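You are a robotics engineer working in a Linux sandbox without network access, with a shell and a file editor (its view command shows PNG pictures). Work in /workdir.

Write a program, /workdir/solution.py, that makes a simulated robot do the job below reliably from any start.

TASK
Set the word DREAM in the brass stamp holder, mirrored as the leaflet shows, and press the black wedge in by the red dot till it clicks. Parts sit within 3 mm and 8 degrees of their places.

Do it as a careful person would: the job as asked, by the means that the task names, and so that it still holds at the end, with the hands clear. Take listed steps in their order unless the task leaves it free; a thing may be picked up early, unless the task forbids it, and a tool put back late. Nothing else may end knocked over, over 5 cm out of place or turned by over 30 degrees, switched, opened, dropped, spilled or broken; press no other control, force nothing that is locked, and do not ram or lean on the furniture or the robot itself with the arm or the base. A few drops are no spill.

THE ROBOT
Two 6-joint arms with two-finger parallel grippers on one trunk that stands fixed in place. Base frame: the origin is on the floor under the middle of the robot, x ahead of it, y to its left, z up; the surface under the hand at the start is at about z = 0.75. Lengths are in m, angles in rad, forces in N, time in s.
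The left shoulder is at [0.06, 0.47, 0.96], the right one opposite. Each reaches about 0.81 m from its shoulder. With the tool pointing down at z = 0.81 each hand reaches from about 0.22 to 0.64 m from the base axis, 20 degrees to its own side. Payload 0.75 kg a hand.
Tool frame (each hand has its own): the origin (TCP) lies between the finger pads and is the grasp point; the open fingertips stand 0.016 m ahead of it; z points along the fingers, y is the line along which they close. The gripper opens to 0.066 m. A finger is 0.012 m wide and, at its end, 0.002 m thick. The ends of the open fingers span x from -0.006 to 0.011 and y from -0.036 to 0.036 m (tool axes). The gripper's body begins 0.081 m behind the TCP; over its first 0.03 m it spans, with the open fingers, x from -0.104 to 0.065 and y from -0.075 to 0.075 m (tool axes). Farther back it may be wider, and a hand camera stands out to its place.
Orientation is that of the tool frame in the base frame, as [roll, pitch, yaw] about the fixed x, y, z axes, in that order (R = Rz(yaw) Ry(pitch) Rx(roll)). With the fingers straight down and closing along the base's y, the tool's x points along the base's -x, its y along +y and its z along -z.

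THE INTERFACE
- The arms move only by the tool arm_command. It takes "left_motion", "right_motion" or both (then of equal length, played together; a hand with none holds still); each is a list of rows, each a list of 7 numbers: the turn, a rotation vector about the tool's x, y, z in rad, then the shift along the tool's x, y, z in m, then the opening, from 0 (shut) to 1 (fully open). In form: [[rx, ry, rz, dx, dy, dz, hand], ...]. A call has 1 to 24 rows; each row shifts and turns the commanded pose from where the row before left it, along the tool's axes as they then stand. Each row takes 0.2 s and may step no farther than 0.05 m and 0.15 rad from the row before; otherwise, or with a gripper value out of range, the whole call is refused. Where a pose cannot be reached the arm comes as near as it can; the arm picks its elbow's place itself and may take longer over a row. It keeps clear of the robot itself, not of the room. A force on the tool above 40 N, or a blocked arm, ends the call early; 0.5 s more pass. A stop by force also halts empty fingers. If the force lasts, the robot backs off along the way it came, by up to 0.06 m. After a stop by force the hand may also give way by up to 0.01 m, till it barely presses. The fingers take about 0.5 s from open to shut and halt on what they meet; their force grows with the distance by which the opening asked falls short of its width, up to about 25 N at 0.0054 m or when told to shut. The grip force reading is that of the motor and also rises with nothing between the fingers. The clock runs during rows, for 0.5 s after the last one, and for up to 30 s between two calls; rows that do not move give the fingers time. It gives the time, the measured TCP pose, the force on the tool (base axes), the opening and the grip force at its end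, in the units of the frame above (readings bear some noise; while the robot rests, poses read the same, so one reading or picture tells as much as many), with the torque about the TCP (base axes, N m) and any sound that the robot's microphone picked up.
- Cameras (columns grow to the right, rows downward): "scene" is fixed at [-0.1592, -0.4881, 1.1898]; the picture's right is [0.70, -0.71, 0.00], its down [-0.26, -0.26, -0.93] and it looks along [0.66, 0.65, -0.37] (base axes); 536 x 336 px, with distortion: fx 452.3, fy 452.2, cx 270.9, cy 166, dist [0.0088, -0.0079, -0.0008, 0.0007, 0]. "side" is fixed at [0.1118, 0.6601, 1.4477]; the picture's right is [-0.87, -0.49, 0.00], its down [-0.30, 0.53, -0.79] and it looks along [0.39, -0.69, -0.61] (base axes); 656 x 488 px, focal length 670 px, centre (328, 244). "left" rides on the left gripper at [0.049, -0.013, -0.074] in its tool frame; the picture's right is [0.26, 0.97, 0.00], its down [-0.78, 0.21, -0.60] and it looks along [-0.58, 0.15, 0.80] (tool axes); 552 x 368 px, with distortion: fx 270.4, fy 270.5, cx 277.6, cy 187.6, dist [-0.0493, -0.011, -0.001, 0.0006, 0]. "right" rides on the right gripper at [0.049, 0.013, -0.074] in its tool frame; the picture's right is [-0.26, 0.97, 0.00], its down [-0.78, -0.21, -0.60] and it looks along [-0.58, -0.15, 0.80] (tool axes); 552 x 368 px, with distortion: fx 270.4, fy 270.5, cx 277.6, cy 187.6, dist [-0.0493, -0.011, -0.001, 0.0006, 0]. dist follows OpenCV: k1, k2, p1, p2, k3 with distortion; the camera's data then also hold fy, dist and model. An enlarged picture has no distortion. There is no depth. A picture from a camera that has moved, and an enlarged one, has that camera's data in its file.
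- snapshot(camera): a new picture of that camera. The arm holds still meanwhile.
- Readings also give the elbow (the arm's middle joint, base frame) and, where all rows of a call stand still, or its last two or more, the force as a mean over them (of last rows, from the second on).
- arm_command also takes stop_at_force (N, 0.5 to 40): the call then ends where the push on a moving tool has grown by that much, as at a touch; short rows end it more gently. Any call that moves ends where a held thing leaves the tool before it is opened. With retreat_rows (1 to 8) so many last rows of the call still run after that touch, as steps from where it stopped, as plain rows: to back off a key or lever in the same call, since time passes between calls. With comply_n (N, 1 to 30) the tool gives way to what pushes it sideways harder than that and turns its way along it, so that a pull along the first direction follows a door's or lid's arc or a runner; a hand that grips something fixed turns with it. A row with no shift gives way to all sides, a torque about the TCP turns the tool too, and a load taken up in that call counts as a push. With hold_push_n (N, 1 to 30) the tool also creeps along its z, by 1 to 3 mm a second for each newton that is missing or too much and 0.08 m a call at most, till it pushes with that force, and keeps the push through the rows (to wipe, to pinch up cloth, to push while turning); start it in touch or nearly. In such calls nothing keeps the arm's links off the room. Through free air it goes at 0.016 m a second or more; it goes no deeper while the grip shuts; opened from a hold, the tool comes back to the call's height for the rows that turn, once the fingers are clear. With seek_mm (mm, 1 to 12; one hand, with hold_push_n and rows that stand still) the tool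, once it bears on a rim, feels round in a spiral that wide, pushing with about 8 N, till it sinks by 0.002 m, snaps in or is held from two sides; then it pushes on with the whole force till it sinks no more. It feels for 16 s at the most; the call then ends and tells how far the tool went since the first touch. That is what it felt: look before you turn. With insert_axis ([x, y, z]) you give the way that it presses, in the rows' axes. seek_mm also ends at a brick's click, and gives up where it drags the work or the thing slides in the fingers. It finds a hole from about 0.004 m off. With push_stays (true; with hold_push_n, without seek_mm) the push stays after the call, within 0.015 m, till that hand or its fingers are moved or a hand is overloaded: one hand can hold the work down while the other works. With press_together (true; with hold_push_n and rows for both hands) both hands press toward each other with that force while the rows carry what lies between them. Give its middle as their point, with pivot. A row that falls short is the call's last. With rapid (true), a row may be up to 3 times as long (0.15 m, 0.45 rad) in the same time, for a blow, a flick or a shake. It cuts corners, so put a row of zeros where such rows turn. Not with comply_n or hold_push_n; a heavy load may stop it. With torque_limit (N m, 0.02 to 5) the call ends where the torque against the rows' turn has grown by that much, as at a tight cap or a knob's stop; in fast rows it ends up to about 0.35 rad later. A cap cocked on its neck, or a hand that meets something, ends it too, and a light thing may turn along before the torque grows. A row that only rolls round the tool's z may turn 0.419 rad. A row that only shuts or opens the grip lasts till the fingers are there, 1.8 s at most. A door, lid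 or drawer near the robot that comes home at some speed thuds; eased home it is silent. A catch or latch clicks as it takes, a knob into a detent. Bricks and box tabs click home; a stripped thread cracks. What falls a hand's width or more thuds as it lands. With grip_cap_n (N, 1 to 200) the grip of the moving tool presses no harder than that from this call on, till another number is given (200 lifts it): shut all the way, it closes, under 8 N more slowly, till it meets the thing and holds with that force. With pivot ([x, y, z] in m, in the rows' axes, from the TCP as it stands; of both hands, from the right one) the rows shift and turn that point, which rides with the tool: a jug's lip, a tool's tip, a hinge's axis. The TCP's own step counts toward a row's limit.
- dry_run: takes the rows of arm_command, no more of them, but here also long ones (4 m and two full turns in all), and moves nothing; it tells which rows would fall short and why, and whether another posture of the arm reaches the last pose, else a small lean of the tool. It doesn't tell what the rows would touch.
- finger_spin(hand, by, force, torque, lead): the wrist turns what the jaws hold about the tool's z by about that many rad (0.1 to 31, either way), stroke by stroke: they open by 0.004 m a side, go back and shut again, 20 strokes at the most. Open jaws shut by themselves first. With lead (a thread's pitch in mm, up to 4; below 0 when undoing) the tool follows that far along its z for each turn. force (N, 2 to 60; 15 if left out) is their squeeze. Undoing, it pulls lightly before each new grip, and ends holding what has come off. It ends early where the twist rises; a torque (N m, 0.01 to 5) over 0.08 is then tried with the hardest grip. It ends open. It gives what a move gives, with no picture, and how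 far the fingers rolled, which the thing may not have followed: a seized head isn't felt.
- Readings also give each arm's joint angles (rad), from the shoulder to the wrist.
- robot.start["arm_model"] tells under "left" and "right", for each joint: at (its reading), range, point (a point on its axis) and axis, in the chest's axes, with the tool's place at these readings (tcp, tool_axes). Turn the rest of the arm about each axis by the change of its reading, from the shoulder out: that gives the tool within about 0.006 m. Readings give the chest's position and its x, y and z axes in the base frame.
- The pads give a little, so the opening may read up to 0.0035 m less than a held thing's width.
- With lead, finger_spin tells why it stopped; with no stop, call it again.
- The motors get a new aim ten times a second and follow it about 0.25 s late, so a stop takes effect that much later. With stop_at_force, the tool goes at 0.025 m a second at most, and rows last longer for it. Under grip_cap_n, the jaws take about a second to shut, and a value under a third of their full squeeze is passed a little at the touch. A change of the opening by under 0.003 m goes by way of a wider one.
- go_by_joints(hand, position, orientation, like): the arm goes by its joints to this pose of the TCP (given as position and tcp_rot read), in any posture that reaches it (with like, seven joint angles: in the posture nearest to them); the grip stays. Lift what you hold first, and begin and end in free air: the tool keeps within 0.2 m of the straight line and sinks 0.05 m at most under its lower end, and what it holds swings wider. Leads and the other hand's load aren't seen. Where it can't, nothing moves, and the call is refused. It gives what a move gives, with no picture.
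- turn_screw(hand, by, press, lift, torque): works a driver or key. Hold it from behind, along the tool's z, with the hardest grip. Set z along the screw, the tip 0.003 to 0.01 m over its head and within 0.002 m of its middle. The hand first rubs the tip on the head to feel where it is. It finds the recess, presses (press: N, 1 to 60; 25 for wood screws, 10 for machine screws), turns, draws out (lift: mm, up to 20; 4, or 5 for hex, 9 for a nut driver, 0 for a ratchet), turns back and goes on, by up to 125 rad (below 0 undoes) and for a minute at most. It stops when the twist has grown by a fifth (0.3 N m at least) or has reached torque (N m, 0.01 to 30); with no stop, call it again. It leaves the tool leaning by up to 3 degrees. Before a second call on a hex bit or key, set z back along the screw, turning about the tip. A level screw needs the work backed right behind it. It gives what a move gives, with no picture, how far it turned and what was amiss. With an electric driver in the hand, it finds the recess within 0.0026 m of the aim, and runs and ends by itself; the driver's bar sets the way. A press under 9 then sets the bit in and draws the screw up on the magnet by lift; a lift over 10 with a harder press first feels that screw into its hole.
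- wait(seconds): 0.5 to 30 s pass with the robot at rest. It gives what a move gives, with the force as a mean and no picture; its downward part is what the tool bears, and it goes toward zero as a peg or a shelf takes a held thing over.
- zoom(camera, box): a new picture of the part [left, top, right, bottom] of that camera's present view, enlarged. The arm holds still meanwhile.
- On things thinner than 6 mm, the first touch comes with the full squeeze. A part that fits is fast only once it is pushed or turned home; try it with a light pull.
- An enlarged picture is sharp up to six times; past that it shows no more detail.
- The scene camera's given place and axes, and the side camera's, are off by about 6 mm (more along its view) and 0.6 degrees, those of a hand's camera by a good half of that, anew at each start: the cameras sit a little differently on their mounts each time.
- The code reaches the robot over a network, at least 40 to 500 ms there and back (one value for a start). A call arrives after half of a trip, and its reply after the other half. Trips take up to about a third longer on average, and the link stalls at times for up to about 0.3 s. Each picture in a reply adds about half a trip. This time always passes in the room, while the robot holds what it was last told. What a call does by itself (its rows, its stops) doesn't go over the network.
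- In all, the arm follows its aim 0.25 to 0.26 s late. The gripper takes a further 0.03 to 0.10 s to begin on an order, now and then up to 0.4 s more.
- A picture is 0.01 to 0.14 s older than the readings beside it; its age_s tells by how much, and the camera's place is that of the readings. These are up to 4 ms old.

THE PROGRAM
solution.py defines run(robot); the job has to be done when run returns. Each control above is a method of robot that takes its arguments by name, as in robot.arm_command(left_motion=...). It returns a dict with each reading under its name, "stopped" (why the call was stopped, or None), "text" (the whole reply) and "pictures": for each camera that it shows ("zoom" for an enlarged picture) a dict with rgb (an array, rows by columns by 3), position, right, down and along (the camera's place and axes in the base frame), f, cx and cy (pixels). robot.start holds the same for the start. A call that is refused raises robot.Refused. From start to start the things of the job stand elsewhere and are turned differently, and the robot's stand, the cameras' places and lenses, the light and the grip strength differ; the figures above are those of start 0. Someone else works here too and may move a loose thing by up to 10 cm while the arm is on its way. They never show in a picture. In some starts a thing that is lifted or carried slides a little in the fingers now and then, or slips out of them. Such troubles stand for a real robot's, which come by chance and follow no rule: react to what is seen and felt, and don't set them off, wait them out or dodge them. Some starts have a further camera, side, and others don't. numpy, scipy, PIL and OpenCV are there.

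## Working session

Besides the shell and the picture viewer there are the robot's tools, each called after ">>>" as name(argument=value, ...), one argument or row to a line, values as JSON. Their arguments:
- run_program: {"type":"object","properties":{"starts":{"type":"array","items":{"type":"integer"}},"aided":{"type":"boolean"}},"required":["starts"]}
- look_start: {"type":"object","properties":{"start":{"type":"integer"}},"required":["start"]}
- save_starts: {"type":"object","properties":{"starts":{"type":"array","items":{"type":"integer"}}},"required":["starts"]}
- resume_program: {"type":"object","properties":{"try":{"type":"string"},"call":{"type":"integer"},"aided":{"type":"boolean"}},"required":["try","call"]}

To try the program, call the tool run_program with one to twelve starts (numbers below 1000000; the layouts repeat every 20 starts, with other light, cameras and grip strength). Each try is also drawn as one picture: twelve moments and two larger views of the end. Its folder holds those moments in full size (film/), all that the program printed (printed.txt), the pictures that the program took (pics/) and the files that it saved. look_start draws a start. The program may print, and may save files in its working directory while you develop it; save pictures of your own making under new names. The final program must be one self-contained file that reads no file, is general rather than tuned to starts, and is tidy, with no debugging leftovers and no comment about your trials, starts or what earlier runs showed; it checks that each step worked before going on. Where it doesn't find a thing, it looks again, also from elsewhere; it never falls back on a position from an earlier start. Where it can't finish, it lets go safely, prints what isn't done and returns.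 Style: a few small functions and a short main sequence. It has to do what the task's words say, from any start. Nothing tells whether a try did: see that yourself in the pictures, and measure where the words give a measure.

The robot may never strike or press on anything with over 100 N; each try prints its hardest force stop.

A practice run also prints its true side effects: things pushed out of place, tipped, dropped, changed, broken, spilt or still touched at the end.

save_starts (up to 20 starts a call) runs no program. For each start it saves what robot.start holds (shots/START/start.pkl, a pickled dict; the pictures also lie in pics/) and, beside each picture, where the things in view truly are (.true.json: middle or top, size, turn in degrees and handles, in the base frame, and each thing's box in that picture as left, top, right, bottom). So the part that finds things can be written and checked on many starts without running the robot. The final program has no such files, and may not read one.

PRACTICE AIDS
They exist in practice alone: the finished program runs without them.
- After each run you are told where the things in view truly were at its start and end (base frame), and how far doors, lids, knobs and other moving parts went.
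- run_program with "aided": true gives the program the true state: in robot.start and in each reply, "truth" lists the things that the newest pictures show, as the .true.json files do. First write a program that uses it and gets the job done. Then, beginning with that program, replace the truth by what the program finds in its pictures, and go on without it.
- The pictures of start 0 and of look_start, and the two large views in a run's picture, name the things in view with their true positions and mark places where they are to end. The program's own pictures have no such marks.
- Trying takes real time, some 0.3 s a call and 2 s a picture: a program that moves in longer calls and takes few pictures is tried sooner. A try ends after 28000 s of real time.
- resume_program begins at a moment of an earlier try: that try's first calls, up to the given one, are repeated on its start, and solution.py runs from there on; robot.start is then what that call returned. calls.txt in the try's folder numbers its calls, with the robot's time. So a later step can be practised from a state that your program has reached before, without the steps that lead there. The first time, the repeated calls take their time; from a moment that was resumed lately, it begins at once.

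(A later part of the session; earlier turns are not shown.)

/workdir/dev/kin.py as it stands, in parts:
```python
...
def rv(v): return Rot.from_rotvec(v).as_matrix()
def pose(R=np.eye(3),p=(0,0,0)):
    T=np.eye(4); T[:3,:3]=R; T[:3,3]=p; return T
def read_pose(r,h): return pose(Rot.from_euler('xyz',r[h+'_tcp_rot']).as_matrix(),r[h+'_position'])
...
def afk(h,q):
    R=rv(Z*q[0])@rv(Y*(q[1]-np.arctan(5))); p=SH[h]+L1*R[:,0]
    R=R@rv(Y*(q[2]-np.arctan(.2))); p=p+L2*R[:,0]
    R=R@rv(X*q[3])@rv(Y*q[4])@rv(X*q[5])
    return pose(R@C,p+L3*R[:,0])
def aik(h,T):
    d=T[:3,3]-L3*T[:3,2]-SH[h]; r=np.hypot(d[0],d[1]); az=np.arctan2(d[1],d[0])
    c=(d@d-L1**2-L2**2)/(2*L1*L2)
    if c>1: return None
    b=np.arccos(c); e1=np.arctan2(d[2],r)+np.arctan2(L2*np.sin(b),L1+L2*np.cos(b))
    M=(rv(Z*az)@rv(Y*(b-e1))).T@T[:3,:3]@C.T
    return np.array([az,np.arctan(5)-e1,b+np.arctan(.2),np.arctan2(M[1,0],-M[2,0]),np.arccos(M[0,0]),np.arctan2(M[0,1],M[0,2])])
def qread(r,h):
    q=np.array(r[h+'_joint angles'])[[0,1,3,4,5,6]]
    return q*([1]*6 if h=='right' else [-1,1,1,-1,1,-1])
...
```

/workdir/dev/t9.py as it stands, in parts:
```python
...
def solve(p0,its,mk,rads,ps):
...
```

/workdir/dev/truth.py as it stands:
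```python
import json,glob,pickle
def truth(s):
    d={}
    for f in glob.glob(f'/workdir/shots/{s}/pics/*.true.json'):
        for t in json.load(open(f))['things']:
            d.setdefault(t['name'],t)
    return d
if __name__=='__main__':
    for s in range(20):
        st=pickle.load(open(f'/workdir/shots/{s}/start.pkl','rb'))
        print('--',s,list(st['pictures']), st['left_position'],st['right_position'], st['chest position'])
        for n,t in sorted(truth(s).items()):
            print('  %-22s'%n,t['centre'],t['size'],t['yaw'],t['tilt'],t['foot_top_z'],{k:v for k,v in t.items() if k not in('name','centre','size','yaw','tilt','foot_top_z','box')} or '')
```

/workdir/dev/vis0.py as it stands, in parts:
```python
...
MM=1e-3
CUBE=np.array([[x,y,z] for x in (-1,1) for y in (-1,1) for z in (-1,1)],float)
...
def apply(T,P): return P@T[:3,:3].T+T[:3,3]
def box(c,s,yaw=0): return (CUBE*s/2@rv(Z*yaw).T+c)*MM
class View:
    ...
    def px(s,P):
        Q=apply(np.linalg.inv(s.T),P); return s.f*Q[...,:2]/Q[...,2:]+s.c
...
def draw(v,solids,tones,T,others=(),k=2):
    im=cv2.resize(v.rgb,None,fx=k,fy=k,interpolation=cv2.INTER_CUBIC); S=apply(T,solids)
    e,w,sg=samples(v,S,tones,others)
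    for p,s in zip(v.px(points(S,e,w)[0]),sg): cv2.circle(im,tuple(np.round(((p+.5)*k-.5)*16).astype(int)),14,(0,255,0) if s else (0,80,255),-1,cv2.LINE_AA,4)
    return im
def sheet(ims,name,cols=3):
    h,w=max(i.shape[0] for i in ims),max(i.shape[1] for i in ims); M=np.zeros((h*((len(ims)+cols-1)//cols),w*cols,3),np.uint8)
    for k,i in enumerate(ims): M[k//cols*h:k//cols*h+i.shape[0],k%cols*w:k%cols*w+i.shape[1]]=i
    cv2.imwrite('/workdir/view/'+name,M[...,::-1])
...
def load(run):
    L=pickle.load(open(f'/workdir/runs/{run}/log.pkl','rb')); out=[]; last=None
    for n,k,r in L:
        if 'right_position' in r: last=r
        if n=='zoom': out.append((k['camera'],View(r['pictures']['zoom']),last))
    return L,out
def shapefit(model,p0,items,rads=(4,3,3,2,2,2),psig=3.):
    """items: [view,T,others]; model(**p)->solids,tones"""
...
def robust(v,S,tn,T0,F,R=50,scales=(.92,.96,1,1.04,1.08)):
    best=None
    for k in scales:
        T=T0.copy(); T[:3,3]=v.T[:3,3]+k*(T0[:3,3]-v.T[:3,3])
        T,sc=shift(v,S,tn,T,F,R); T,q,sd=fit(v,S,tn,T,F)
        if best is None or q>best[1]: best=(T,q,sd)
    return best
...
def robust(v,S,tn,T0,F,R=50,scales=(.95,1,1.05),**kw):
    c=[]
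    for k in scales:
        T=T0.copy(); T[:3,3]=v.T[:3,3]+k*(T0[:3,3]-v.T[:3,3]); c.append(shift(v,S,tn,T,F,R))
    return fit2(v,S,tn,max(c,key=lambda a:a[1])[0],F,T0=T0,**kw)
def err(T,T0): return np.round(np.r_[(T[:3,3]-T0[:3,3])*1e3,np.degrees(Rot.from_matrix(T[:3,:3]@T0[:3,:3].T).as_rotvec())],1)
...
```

```bash
cd /workdir/dev; cat > t10.py <<'E'
from vis0 import *
from scipy.optimize import least_squares
from t9 import solve
L,Zs=load('006_start0')
its=[(v,r) for h,v,r in Zs[4:10]]
ob={'Bl':[(0,102,113),(1,200,137),(2,237,145),(4,312.3,139)],'Al':[(0,93,111),(1,191,134),(2,228,143),(4,283,131)],'Cl':[(0,99,166),(1,191,187),(4,304,302)],
'Br':[(0,463,200),(1,380,180),(2,346,172),(5,285,104)],'Cr':[(0,440,243),(1,361,224),(2,329,217),(5,212,236)]}
for n,o in ob.items():
    s=-1 if n[1]=='l' else 1
    f=lambda x:np.ravel([its[i][0].px(apply(read_pose(its[i][1],'left'),x*MM+[0,s*its[i][1]['left_finger_gap']/2,0]))-[a,b] for i,a,b in o])
    r=least_squares(f,[0,0,16.]); print(n,r.x.round(2),r.fun.round(1))
def fm(gap,**p):
    S=[]
    for s in(-1,1):
        q=lambda n:p[n]+s*p.get('a_'+n,0)
        S.append([[q('dx')+((q('xb') if x>0 else q('xa')) if z>0 else (q('xb2') if x>0 else q('xa2'))), p['dy']+s*(gap/2+((q('i0')+(y>0)*q('t0')) if z>0 else (q('i2')+(y>0)*q('t2')))),q('dz')+(16 if z>0 else -34)] for x,y,z in CUBE])
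    return np.array(S)*MM
def mk(it,p):
    r=it[1]; return apply(read_pose(r,'left'),fm(r['left_finger_gap']*1e3,**p)),np.zeros(2),()
E
python3 t10.py
```

```text
Bl [11.41  1.69 10.13] [ 0.1 -1.8 -0.3 -0.  -0.1  1.1  0.1  0.2]
Al [11.36  0.12 10.34] [-0.3 -2.3 -0.4  0.5 -0.1  0.7  0.2  0.4]
Cl [ 1.52  1.84 10.27] [ 0.4 -1.9  0.  -0.2 -0.1  0.7]
Br [10.16  2.4  13.4 ] [-0.6 -1.8 -0.3 -0.2  0.3 -0.3  0.2  0.7]
Cr [-0.03  2.53 13.57] [-0.8 -2.4 -0.3  0.1  0.2  0.   0.3  0.7]
```

```bash
cd /workdir/dev; cat > t10.py <<'E'
from vis0 import *
from scipy.optimize import least_squares
from t9 import solve
L,Zs=load('006_start0')
st=L[0][2]; M=np.linalg.inv(read_pose(st,'left'))@View(st['pictures']['left']).T; print(M.round(4))
its=[(v,r) for h,v,r in Zs[4:10]]
for v,r in its: print(err(np.linalg.inv(read_pose(r,'left'))@v.T,M),v.c); v.T=M
ob={'Bl':[(0,102,113),(1,200,137),(2,237,145),(4,312.3,139)],'Al':[(0,93,111),(1,191,134),(2,228,143),(4,283,131)],'Cl':[(0,99,166),(1,191,187),(4,304,302)],
'Br':[(0,463,200),(1,380,180),(2,346,172),(5,285,104)],'Cr':[(0,440,243),(1,361,224),(2,329,217),(5,212,236)]}
for n,o in ob.items():
    s=-1 if n[1]=='l' else 1
    f=lambda x:np.ravel([its[i][0].px(x*MM+[0,s*its[i][1]['left_finger_gap']/2,0])-[a,b] for i,a,b in o])
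    r=least_squares(f,[0,0,16.]); print(n,r.x.round(2),r.fun.round(1))
def fm(gap,**p):
    S=[]
    for s in(-1,1):
        q=lambda n:p[n]+s*p.get('a_'+n,0)
        S.append([[q('dx')+((q('xb') if x>0 else q('xa')) if z>0 else (q('xb2') if x>0 else q('xa2'))), p['dy']+s*(gap/2+((q('i0')+(y>0)*q('t0')) if z>0 else (q('i2')+(y>0)*q('t2')))),q('dz')+(16 if z>0 else -34)] for x,y,z in CUBE])
    return np.array(S)*MM
def mk(it,p):
    r=it[1]; return fm(r['left_finger_gap']*1e3,**p),np.zeros(2),()
E
python3 t10.py
```

```text
[[ 0.2561 -0.7744 -0.5785  0.0496]
 [ 0.9667  0.2055  0.1528 -0.0129]
 [ 0.0006 -0.5984  0.8012 -0.0728]
 [ 0.      0.      0.      1.    ]]
[-0.9  0.6 -0.   0.1  0.1  0.1] [270.9 260. ]
[-0.5  0.8  0.   0.1  0.1  0.1] [270.9 260. ]
[-0.5  0.9 -0.1  0.1  0.1  0.1] [270.9 260. ]
[-0.4  0.8  0.1  0.2  0.2 -0. ] [270.9 260. ]
[-0.7  0.5  0.3  0.1  0.2  0.1] [834.2 592.7]
[-0.7  0.4  0.1  0.1  0.2  0.1] [-314.9  292. ]
Bl [11.24  1.05 11.17] [ 0.2  0.2 -0.1  0.1 -0.2  1.1  0.  -0.5]
Al [11.2  -0.54 11.35] [-0.2 -0.3 -0.2  0.7 -0.1  0.7  0.2 -0.3]
Cl [ 1.15  1.19 11.38] [ 0.5  0.  -0.   0.  -0.2 -0. ]
Br [11.55  1.05 11.18] [-0.  -0.1  0.1 -0.4  0.2 -0.7 -0.1  0.4]
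Cr [ 1.59  1.19 11.31] [-0.4 -0.8  0.1  0.1  0.  -0.3  0.1  0.3]
```

```bash
cd /workdir/dev; cat >> t10.py <<'E'
p0=dict(i0=0,t0=1.6,xa=-2.5,xb=7.5,xa2=-12,xb2=17,i2=4.7,t2=20,dx=3.9,dy=1.1,dz=-4.75)
ps=np.array([.05,.1,.05,.05,3,3,.3,1,.3,.3,.3])
p=solve(p0,its[:3]+its[4:],mk,(12,10,8,6,4,3,3,2,2),ps); print(p)
ims=[draw(it[0],*mk(it,p)[:2],np.eye(4),k=1) for it in its]
v=View(st['pictures']['left']); v.T=M; ims.append(draw(v,*mk((v,st),p)[:2],np.eye(4),k=1))
sheet(ims,'a.png',4)
for s in range(0,20,3):
    st=pickle.load(open(f'../shots/{s}/start.pkl','rb')); o=[]
    for h in('left','right'):
        m=np.linalg.inv(read_pose(st,h))@View(st['pictures'][h]).T; o+=[m[:3,3]*1e3,np.degrees(Rot.from_matrix(m[:3,:3]).as_rotvec()),[st['pictures'][h]['f']],st['pictures'][h]['rgb'].shape[:2]]
    print(s,np.concatenate(o).round(1))
E
python3 t10.py | tail -9
```

```text
[0.8  0.43 0.38 0.82 0.51] [0.03 0.06 0.04 0.04 0.22 0.11 0.06 0.19 0.05 0.01 0.07]
{'i0': 0.06, 't0': 1.57, 'xa': -2.42, 'xb': 7.41, 'xa2': -18.56, 'xb2': 18.14, 'i2': 4.27, 't2': 17.66, 'dx': 3.76, 'dy': 1.2, 'dz': -4.52}
0 [ 49.6 -12.9 -72.8 -31.2 -24.1  72.4 270.4 368.  552.   48.4  13.6 -73.6 -25.7 -33.5 100.7 270.4 368.  552. ]
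3 [ 47.5 -12.4 -72.9 -31.2 -23.9  72.5 270.4 368.  552.   48.7  12.1 -73.3 -25.6 -33.3 100.7 270.4 368.  552. ]
6 [ 48.1 -13.9 -72.9 -31.2 -23.9  72.5 270.4 368.  552.   49.3  13.  -73.3 -25.6 -33.2 100.8 270.4 368.  552. ]
9 [ 49.1 -14.1 -72.6 -31.1 -23.9  72.5 270.4 368.  552.   49.2  13.8 -73.6 -25.5 -33.4 100.8 270.4 368.  552. ]
12 [ 46.9 -12.7 -72.6 -31.2 -23.9  72.5 270.4 368.  552.   48.8  11.9 -73.1 -25.8 -33.3 100.9 270.4 368.  552. ]
15 [ 49.2 -14.1 -72.7 -31.1 -24.   72.3 270.4 368.  552.   49.2  13.5 -73.3 -25.7 -33.5 100.8 270.4 368.  552. ]
18 [ 50.3 -12.8 -72.6 -31.2 -24.   72.4 270.4 368.  552.   48.4  13.9 -73.2 -25.6 -33.4 100.7 270.4 368.  552. ]
```

View /workdir/view/a.png

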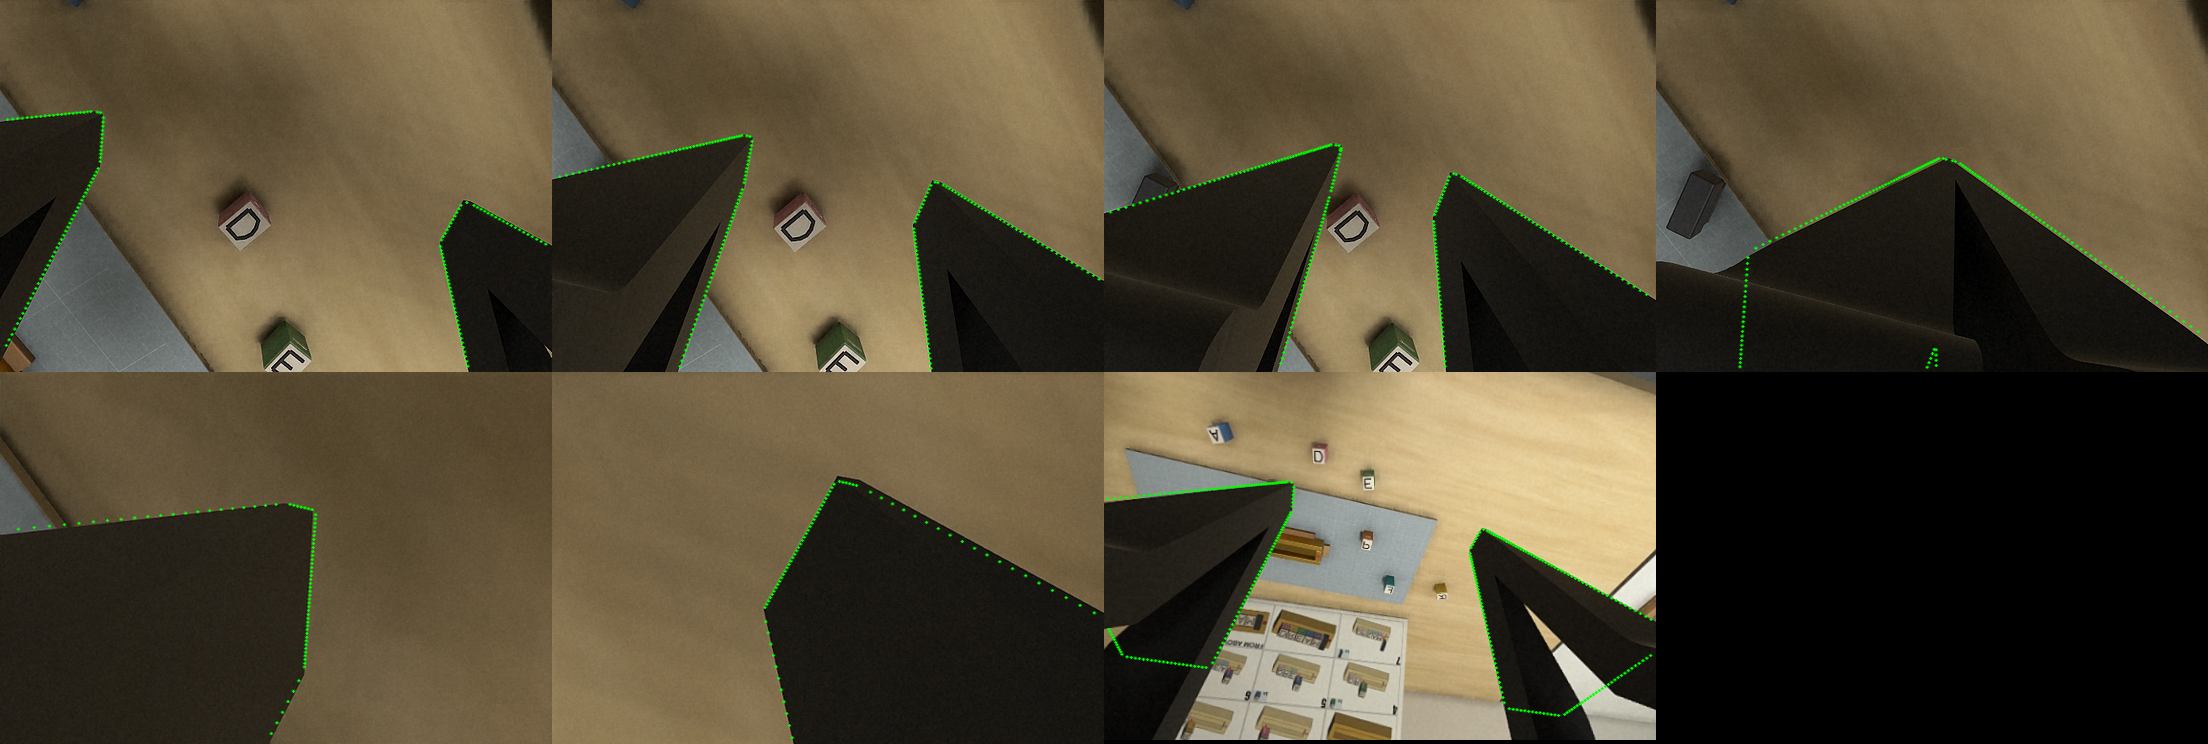

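```bash
cd /workdir
cd dev; cat > t11.py <<'E'
from vis0 import *
from truth import truth
from t9 import solve
STEM=[(4.8,6.5),(4.8,-6.5)]
LET={'D':[STEM,[(4.8,6.5),(-2.2,6.5),(-4.2,3.4),(-4.9,0),(-4.2,-3.4),(-2.2,-6.5),(4.8,-6.5)]],
'R':[STEM,[(4.8,6.5),(-1.4,6.5),(-3.5,4.7),(-4.2,3.1),(-3.5,1.5),(-1.4,-.2),(4.8,-.2)],[(.3,-.2),(-4.7,-6.6)]],
'E':[[(-4.5,6.5),(4.8,6.5),(4.8,-6.5),(-4.5,-6.5)],[(4.8,0),(-2.5,0)]],
'A':[[(-4.8,-6.5),(0,6.5),(4.8,-6.5)],[(-3.2,-2.2),(3.2,-2.2)]],
'M':[[(-4.8,-6.5),(-4.8,6.6),(0,-1.7),(4.8,6.6),(4.8,-6.5)]],
'P':[STEM,[(4.8,6.5),(-2,6.5),(-4.1,4.7),(-4.8,2.8),(-4.1,.9),(-2,-1),(4.8,-1)]],
'F':[[(-4.5,6.5),(4.8,6.5),(4.8,-6.5)],[(4.8,.3),(-2.5,.3)]],
'K':[STEM,[(4.8,-.9),(-4.4,6.6)],[(1.1,2),(-4.8,-6.5)]]}
NAME=dict(pink='D',yellow='R',green='E',blue='A',purple='M',orange='P',teal='F',red='K')
def blk(strokes,bw=15.7,bl=19.7,bt=13,bb=-14.8,cw=15,cl=19,ct=14.5,sw=1.9,st=15,nz=8,nw=10,nh=1.5,kx=1,ky=1):
    S=[box((0,0,(bt+bb)/2),(bw,bl,bt-bb)),box((0,0,(ct+bt)/2),(cw,cl,ct-bt)),box((0,-10,nz),(nw,.2,nh))]
    for l in strokes:
        l=np.array(l)*[kx,ky]
        for a,b in zip(l,l[1:]):
            d=b-a; S.append(box((*(a+b)/2,(st+ct)/2),(np.hypot(*d),sw,st-ct),np.arctan2(d[1],d[0])))
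    return np.array(S),np.array([1,2,3]+[0]*(len(S)-3),float)
def wdg(hw=10.7,hl=27.7,hb=1.5,sl=20,sw=10.7,kz=-6.5,fw=9,fl=20):
    foot=np.array([[x*(sw if z>0 else fw)/2,y*(sl if z>0 else fl)/2,kz if z>0 else -13.5] for x,y,z in CUBE])*MM
    return np.array([box((0,0,(13.4+hb)/2),(hw,hl,13.4-hb)),box((0,0,(hb+kz)/2),(sw,sl,hb-kz)),foot]),np.zeros(3)
if __name__=='__main__':
    items={}
    for run,s in (('006_start0',0),('005_start0',0),('005_start3',3)):
        L,Zs=load(run); tr=truth(s)
        for i,(h,v,r) in enumerate(Zs):
            for n,t in tr.items():
                if h!='scene' and t['tilt']==0 and ('block' in n or 'wedge' in n) and np.linalg.norm(v.px(np.array(t['centre']))-[276,186])<12:
                    k=NAME.get(n.split()[0],'W'); S,tn=wdg() if k=='W' else blk(LET[k]); T0=pose(rv(Z*np.radians(t['yaw'])),t['centre'])
                    T,q,sd=robust(v,S,tn,T0,(),R=110); print(run,i,h,k,round(q,2),err(T,T0)); items.setdefault(k,[]).append([v,T,()])
    pickle.dump(items,open('items_b.pkl','wb'))
    ims=[]
    for k,l in items.items():
        for v,T,F in l:
            S,tn=wdg() if k=='W' else blk(LET[k]); im=draw(v,S,tn,T,k=1); c=v.px(T[:3,3]).astype(int); ims.append(np.pad(im,((130,130),(130,130),(0,0)))[c[1]:c[1]+260,c[0]:c[0]+260])
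    sheet(ims,'a.png',7)
E
python3 t11.py
```

```text
006_start0 10 left W 0.76 [1.2 6.2 2.3 2.4 0.6 1. ]
006_start0 11 left W 0.78 [ 0.9  7.3  2.1 -0.6 -0.1 -0. ]
006_start0 12 left D 0.7 [-0.8  5.4  3.8  0.7  0.5  0.7]
006_start0 13 left D 0.64 [-0.1  3.5  3.9  1.2 -0.2 -0.2]
006_start0 14 left D 0.57 [0.9 7.3 0.9 1.1 0.1 0.8]
006_start0 15 left D 0.66 [3.1 6.4 3.2 1.7 0.6 0.5]
006_start0 16 left E 0.74 [-1.1  6.2  4.3  0.4  0.4  0.3]
006_start0 17 left E 0.62 [ 0.4  4.5  3.6  1.2 -0.2  0.5]
006_start0 18 left E 0.61 [0.7 7.9 0.8 0.9 0.1 0.5]
006_start0 19 left E 0.71 [2.8 7.4 4.2 1.3 0.6 0.7]
005_start0 16 right D 0.74 [-4.1 -1.1 -6.5 -0.8 -0.5  1.7]
005_start0 17 right A 0.68 [13.3  4.   6.3  3.2 -7.2  1.4]
005_start0 18 right M 0.78 [10.9  5.3  8.5  5.1 -6.8  0.8]
005_start0 19 right W 0.35 [ 4.1 -0.3 -1.   2.1 -0.8  0.9]
005_start0 20 right K 0.66 [ 3.4  8.1  6.1  0.9 -1.5  2.5]
005_start0 37 left R 0.78 [ 1.5  1.8  5.8 -0.6  1.8  0.7]
005_start0 38 left E 0.82 [-2.9  2.1  2.3 -0.   0.5 -0.3]
005_start0 39 left P 0.84 [-3.7  1.9  3.  -0.7  0.3 -0.2]
005_start0 40 left F 0.84 [-4.9  1.5  0.9 -0.1  4.4 -0.1]
005_start3 16 right D 0.79 [-1.8  3.5  6.6  1.   5.8 -0.7]
005_start3 17 right E 0.74 [ 1.9 -6.2 10.9  0.1 -2.  -1.2]
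005_start3 18 right M 0.82 [ 0.8 -6.3  9.3 -1.4 -3.6 -0.9]
005_start3 19 right W 0.84 [-1.3 -4.8 12.3  0.9  0.5 -0.8]
005_start3 20 right W 0.9 [ 6.4 -4.1 13.2  1.7 -2.1 -0.6]
005_start3 21 right W 0.73 [ 4.4  1.5 12.4 -1.1 -0.6 -0.4]
005_start3 22 right K 0.76 [ 5.4 -0.2  9.5 -0.1 -1.  -0.8]
005_start3 40 left A 0.78 [  4.    4.4 -12.3   1.6  -1.5  -3.2]
005_start3 41 left P 0.8 [  1.7   2.1 -11.5   1.6  -0.6  -4.3]
005_start3 42 left F 0.85 [  0.5   1.3 -13.1   0.    3.2  -3.9]
```

View /workdir/view/a.png

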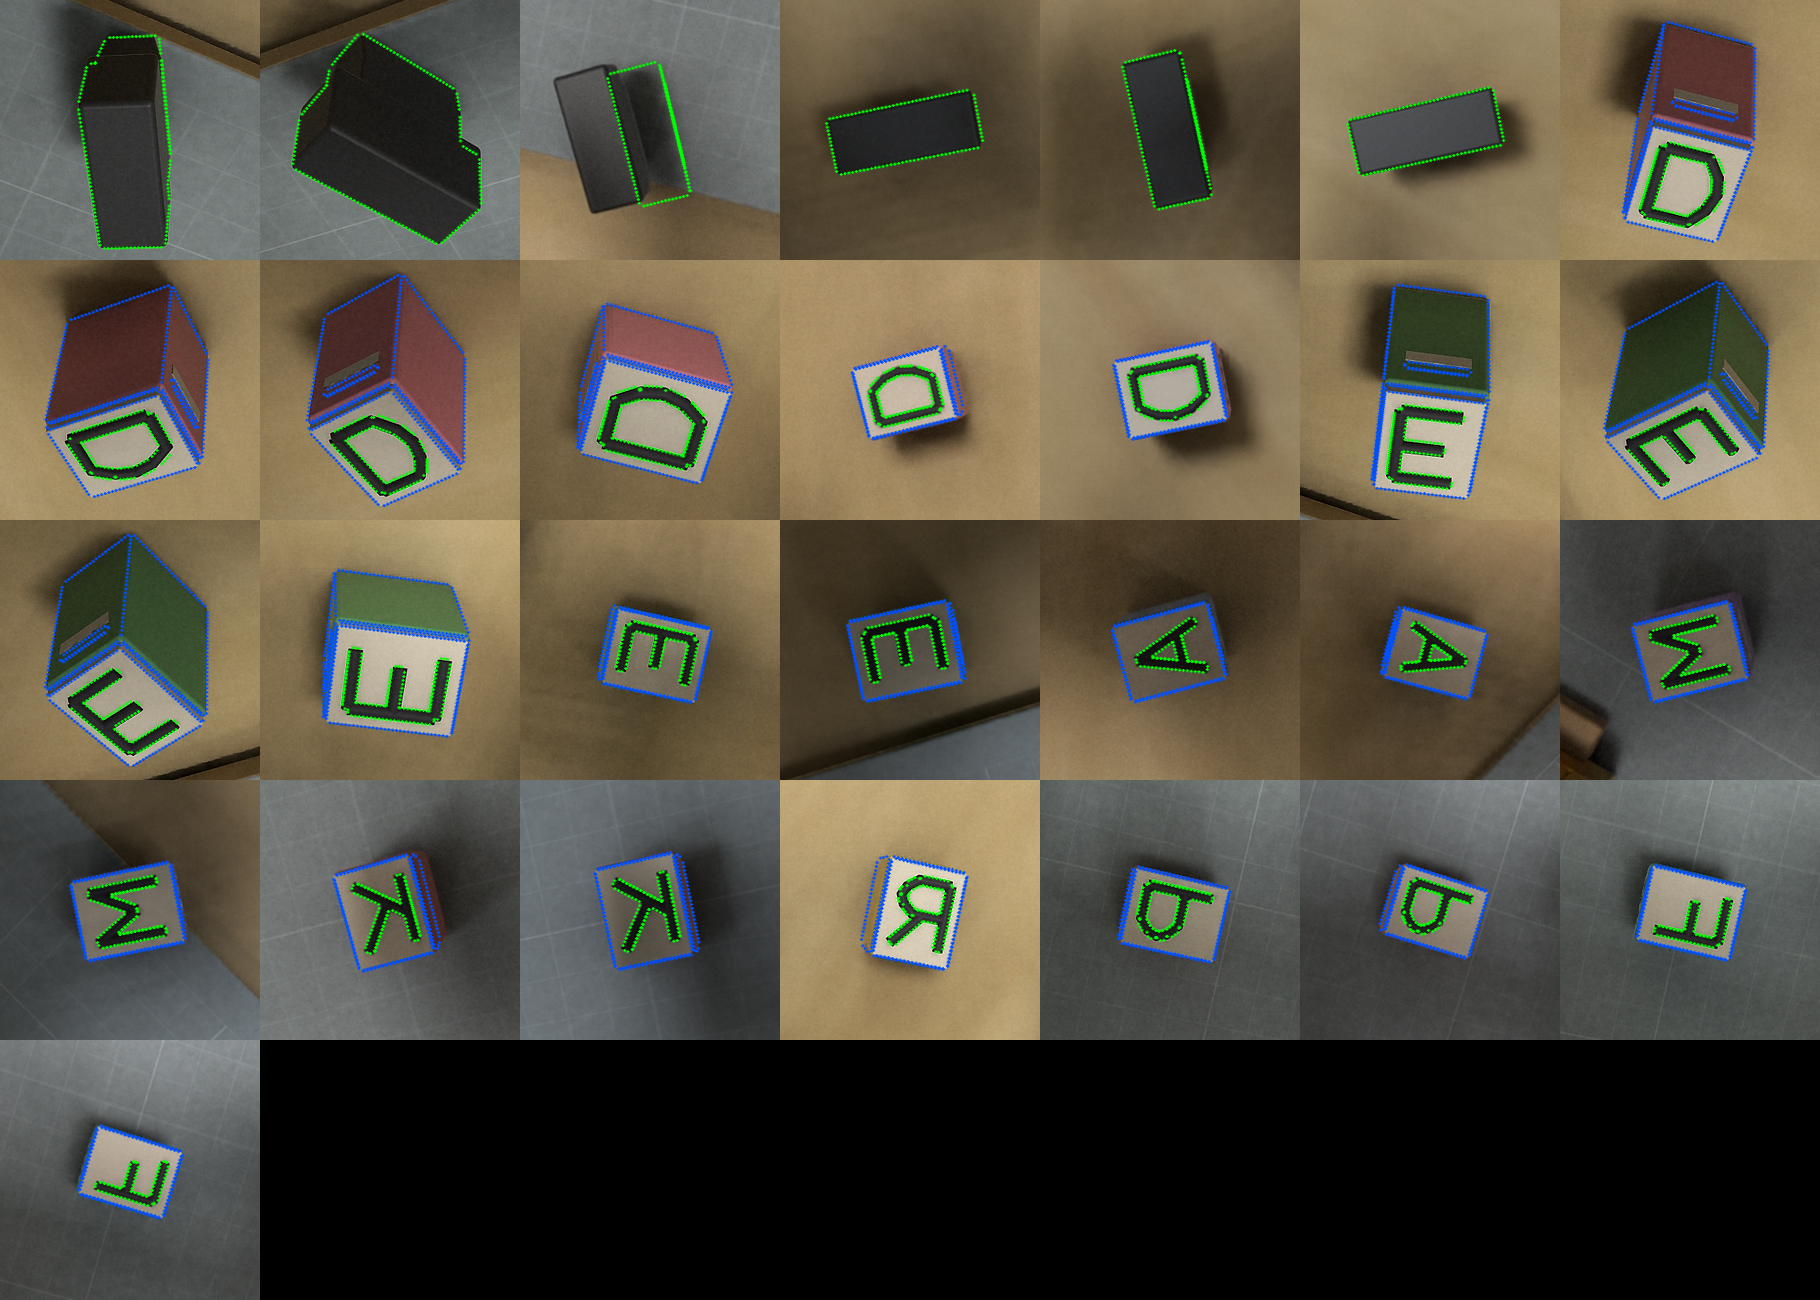

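```bash
cd /workdir/dev; cat > t12.py <<'E'
from t11 import *
items=pickle.load(open('items_b.pkl','rb'))
p0=dict(bw=15.7,bl=19.7,bt=13,bb=-14.8,cw=15,ct=14.5,sw=1.9,st=15,nz=6,nw=10,nh=1.5,kx=1,ky=1)
for k in 'DE':
    print(k,shapefit(lambda **p:blk(LET[k],**p),p0,items[k][:4],rads=(4,3,3,2,2,2,2),psig=.3))
p=shapefit(wdg,dict(hw=10.7,hb=1.5,sl=20,sw=10.7,kz=-6.5,fw=9,fl=20),items['W'][:2],rads=(5,4,3,3,2,2,2,2,2,2),psig=1); print(p)
sheet([draw(v,*wdg(**p),T,k=2)[100:700,350:900] for v,T,F in items['W'][:2]],'a.png',2)
for k in 'RAMPFK': print(k,shapefit(lambda **p:blk(LET[k],**p),dict(sw=1.9,kx=1,ky=1,cw=15),items[k],rads=(3,2,2,2),psig=.3))
E
python3 t12.py
```

```text
D {'bw': 15.34, 'bl': 19.3, 'bt': 12.72, 'bb': -14.27, 'cw': 15.07, 'ct': 14.15, 'sw': 1.64, 'st': 14.86, 'nz': 6.24, 'nw': 9.87, 'nh': 1.24, 'kx': 0.99, 'ky': 1.0}
E {'bw': 15.41, 'bl': 19.16, 'bt': 12.68, 'bb': -14.41, 'cw': 14.93, 'ct': 14.16, 'sw': 1.7, 'st': 14.87, 'nz': 6.4, 'nw': 10.05, 'nh': 0.97, 'kx': 1.01, 'ky': 1.0}
{'hw': 11.01, 'hb': 0.1, 'sl': 20.02, 'sw': 10.73, 'kz': -6.57, 'fw': 8.68, 'fl': 19.83}
R {'sw': 1.87, 'kx': 1.01, 'ky': 1.0, 'cw': 14.85}
A {'sw': 1.85, 'kx': 1.01, 'ky': 1.0, 'cw': 15.35}
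M {'sw': 1.87, 'kx': 1.02, 'ky': 1.01, 'cw': 15.42}
P {'sw': 1.83, 'kx': 1.0, 'ky': 1.0, 'cw': 15.12}
F {'sw': 1.93, 'kx': 1.01, 'ky': 1.03, 'cw': 15.47}
K {'sw': 1.84, 'kx': 1.0, 'ky': 1.0, 'cw': 15.21}
```

View /workdir/view/a.png

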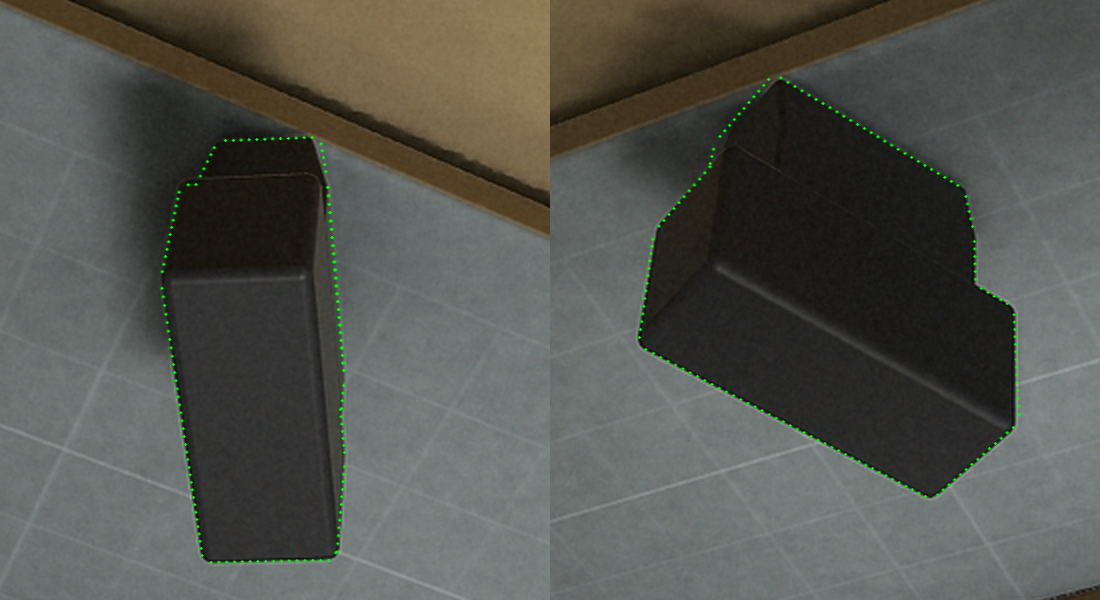

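```bash
cd /workdir
cd dev; cat > t13.py <<'E'
from truth import truth
import numpy as np
for s in range(20):
    tr=truth(s); H=np.array(tr['brass stamp holder']['centre']); lf=[t for n,t in tr.items() if 'leaf' in n or 'instr' in n or 'sheet' in n]
    o=f'{s:2d} H({H[0]:.3f},{H[1]:.2f}) '
    if lf: l=lf[0]; o+=f"L({l['centre'][0]-H[0]:.3f},{l['centre'][1]-H[1]:.3f},{l['yaw']:.0f}) "
    for c,k in zip(('pink','yellow','green','blue','purple','locking'),'DREAMW'):
        t=[t for n,t in tr.items() if n.startswith(c)]
        if t: t=t[0]; o+=f"{k}{'*' if t['tilt'] else ''}({t['centre'][0]*100:.0f},{t['centre'][1]*100:.0f},{t['yaw']:.0f}) "
    print(o)
print(lf)
E
python3 t13.py
```

```text
 0 H(0.505,-0.01) D(34,2,-82) R(55,28,24) E(36,10,-74) A(35,-11,-71) M(48,-10,-45) W(42,-3,-61) 
 1 H(0.505,-0.11) L(0.235,-0.064,-85) D(45,-3,125) R(56,15,-168) E(44,-28,-156) A(44,-13,-35) M(54,1,-175) W(33,-21,-148) 
 2 H(0.505,-0.06) L(0.266,-0.104,-83) D(56,9,36) R(50,17,-90) E(47,-34,13) A(32,21,6) M(42,8,130) W(41,2,-23) 
 3 H(0.505,-0.01) D(37,-18,64) R*(38,6,-100) E(50,-26,-96) A(64,11,120) M(41,-12,-124) W(32,-6,-142) 
 4 H(0.505,-0.01) D(35,-9,165) R(60,17,-135) E(37,6,-153) A(42,-13,38) M(52,-30,-82) W(44,7,124) 
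 5 H(0.505,-0.01) D(42,-29,-37) R(47,-11,66) E(41,2,-104) A(58,-2,-61) M(43,-2,-174) W(36,-6,94) 
 6 H(0.555,-0.06) D(40,-1,-137) R(68,-21,66) E(42,7,-93) A*(43,-8,-81) M(55,-17,-167) W(47,-15,-71) 
 7 H(0.505,-0.11) L(0.273,0.096,-81) D(44,-8,-94) R(53,-20,-26) E(60,-25,-48) A(39,7,-134) M(54,2,65) W(33,-19,66) 
 8 H(0.505,-0.01) L(0.257,0.113,-98) D(43,-14,150) R(55,-11,68) E(50,-12,-3) A(43,8,141) M(44,-23,-25) W(34,-2,5) 
 9 H(0.505,-0.01) D(63,-9,-14) R(47,-12,-129) E(50,14,161) A(39,18,89) M(60,-28,71) W(33,-11,74) 
10 H(0.505,-0.01) D(33,-5,-24) R(41,-13,-151) E(48,-15,5) A(46,4,-164) M(53,14,-9) W(47,-10,-159) 
11 H(0.505,-0.01) L(0.240,0.055,-94) D(57,-2,-166) R(45,7,2) E(55,-23,-150) A(35,-15,-108) M(36,-5,25) W(45,-5,32) 
12 H(0.505,-0.01) L(0.265,0.013,-101) D(57,-24,-138) R(43,-14,-90) E*(64,17,167) A(39,-9,177) M(34,-7,-131) W(45,2,17) 
13 H(0.505,-0.06) D(60,-14,-139) R(54,-21,-64) E(43,-19,128) A(36,-18,-152) M(35,11,175) W(42,-2,61) 
14 H(0.555,-0.06) D(44,6,-85) R(46,-22,95) E(43,2,-6) A*(42,11,-18) M(60,3,-18) W(38,-13,28) 
15 H(0.505,-0.01) D(39,-19,-148) R(38,-7,99) E(52,-10,-143) A(32,-2,-93) M(43,-9,-137) W(39,-2,-146) 
16 H(0.505,-0.01) L(0.272,0.029,-100) D*(53,-26,4) R(51,21,59) E(37,-23,34) A(55,-4,-110) M(32,-7,39) W(38,0,-105) 
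17 H(0.505,-0.11) D(41,-21,127) R(33,-10,-102) E(37,-4,-99) A(52,20,-145) M(44,-16,-164) W*(39,-17,70) 
18 H(0.505,-0.06) D(36,-12,114) R*(62,-24,-14) E(36,-6,152) A(50,14,-108) M(30,9,39) W(35,9,100) 
19 H(0.505,-0.06) D(35,-10,140) R(60,-5,-103) E*(37,-17,-71) A(31,10,-91) M(35,-1,-50) W(42,-9,6) 
[]
```

```bash
cd /workdir/dev; cat > t14.py <<'E'
from vis0 import *
L,Zs=load('005_start3'); st=L[0][2]
for h in ('right',):
    m=np.linalg.inv(read_pose(st,h))@View(st['pictures'][h]).T; m[:3,3]=[.049,.013,-.0735]
    n=0
    for hh,v,r in Zs:
        if hh!=h: continue
        qc=aik(h,v.T@np.linalg.inv(m)); qp=aik(h,read_pose(r,h)); qj=qread(r,h); n+=1
        if n<16: print(err(read_pose(r,h),afk(h,qj)),err(v.T@np.linalg.inv(m),afk(h,qj)),(qj/(2*np.pi/4096))%1//.1,(qc/(2*np.pi/4096))%1//.1)
print([ (n,r['right_position'],r['right_tcp_rot']) for n,k,r in L[:12] if 'right_position' in r])
E
python3 t14.py
```

```text
[-0.5 -0.1  0.6 -0.   0.   0.1] [-0.6 -1.5  0.2 -0.   0.1 -0.1] [2. 7. 5. 4. 8. 6.] [2. 1. 7. 3. 4. 0.]
[-0.3  0.1  0.8  0.1  0.   0.1] [-0.4 -1.3  0.2 -0.   0.  -0.1] [2. 7. 5. 4. 8. 6.] [2. 4. 3. 4. 2. 0.]
[-0.1  0.2  0.8  0.1 -0.1  0. ] [-0.3 -1.2  0.3  0.   0.  -0.1] [2. 7. 5. 4. 8. 6.] [3. 6. 8. 4. 1. 2.]
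[-0.4  0.1  0.2  0.   0.   0. ] [-0.6 -1.5 -0.4 -0.   0.1 -0.1] [2. 7. 2. 4. 8. 6.] [2. 7. 6. 5. 0. 1.]
[-0.3  0.1  0.1  0.   0.  -0.1] [-0.5 -1.3 -0.4 -0.   0.1 -0.1] [2. 7. 2. 4. 8. 6.] [2. 0. 1. 6. 9. 2.]
[-0.2  0.2  0.1  0.   0.  -0.1] [-0.4 -1.3 -0.4 -0.   0.1 -0.1] [2. 7. 2. 4. 8. 6.] [2. 2. 8. 7. 9. 2.]
[-0.6 -0.   0.9  0.   0.  -0. ] [-0.7 -1.4  0.4 -0.   0.1 -0. ] [2. 0. 5. 4. 5. 6.] [2. 5. 3. 7. 8. 1.]
[-0.6 -0.   0.9  0.   0.  -0. ] [-0.7 -1.4  0.4 -0.   0.1 -0. ] [2. 0. 5. 4. 5. 6.] [2. 5. 3. 7. 8. 1.]
[-0.5 -0.3  0.3 -0.1  0.  -0.1] [-0.7 -1.9 -0.4 -0.1  0.2 -0.1] [2. 2. 8. 1. 1. 2.] [0. 0. 4. 5. 1. 5.]
[-0.4 -0.6  0.5 -0.   0.1 -0.1] [-0.5 -2.   0.2 -0.1  0.1 -0.2] [8. 8. 7. 5. 2. 7.] [4. 6. 2. 6. 8. 0.]
[ 0.  -0.3  0.8  0.1  0.  -0.1] [-0.7 -1.3  0.4  0.   0.2 -0.2] [5. 3. 0. 7. 1. 1.] [7. 4. 4. 1. 7. 4.]
[-0.2 -0.4  0.5 -0.1  0.   0.1] [-0.2 -1.8  0.  -0.1 -0.  -0. ] [1. 6. 6. 0. 9. 4.] [9. 9. 3. 1. 6. 5.]
[-0.4 -0.2  0.6 -0.   0.   0. ] [-1.1 -0.8  0.3 -0.1  0.1  0.1] [1. 2. 3. 6. 3. 4.] [2. 4. 4. 0. 7. 3.]
[-0.3 -0.1  0.3  0.1 -0.  -0.1] [ 0.  -0.8  0.5  0.2  0.1 -0.1] [5. 0. 7. 0. 5. 3.] [3. 3. 6. 3. 0. 0.]
[-0.2 -0.4 -0.  -0.   0.  -0.1] [ 0.2 -1.3  0.1  0.  -0.  -0.1] [8. 9. 2. 0. 0. 2.] [5. 7. 9. 1. 0. 5.]
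[('start', [0.3769, -0.3239, 1.0001], [-3.135, -0.018, -3.14]), ('go_by_joints', [0.377, -0.3242, 1.0001], [-3.133, -0.018, -3.138]), ('go_by_joints', [0.3005, -0.4492, 0.997], [-3.136, -0.017, 3.14]), ('arm_command', [0.5028, -0.0434, 0.89], [-3.138, -0.602, 1.578]), ('wait', [0.503, -0.0432, 0.8902], [-3.138, -0.604, 1.578]), ('wait', [0.5032, -0.0431, 0.8902], [-3.14, -0.604, 1.578]), ('wait', [0.5033, -0.043, 0.8903], [-3.14, -0.604, 1.578])]
```

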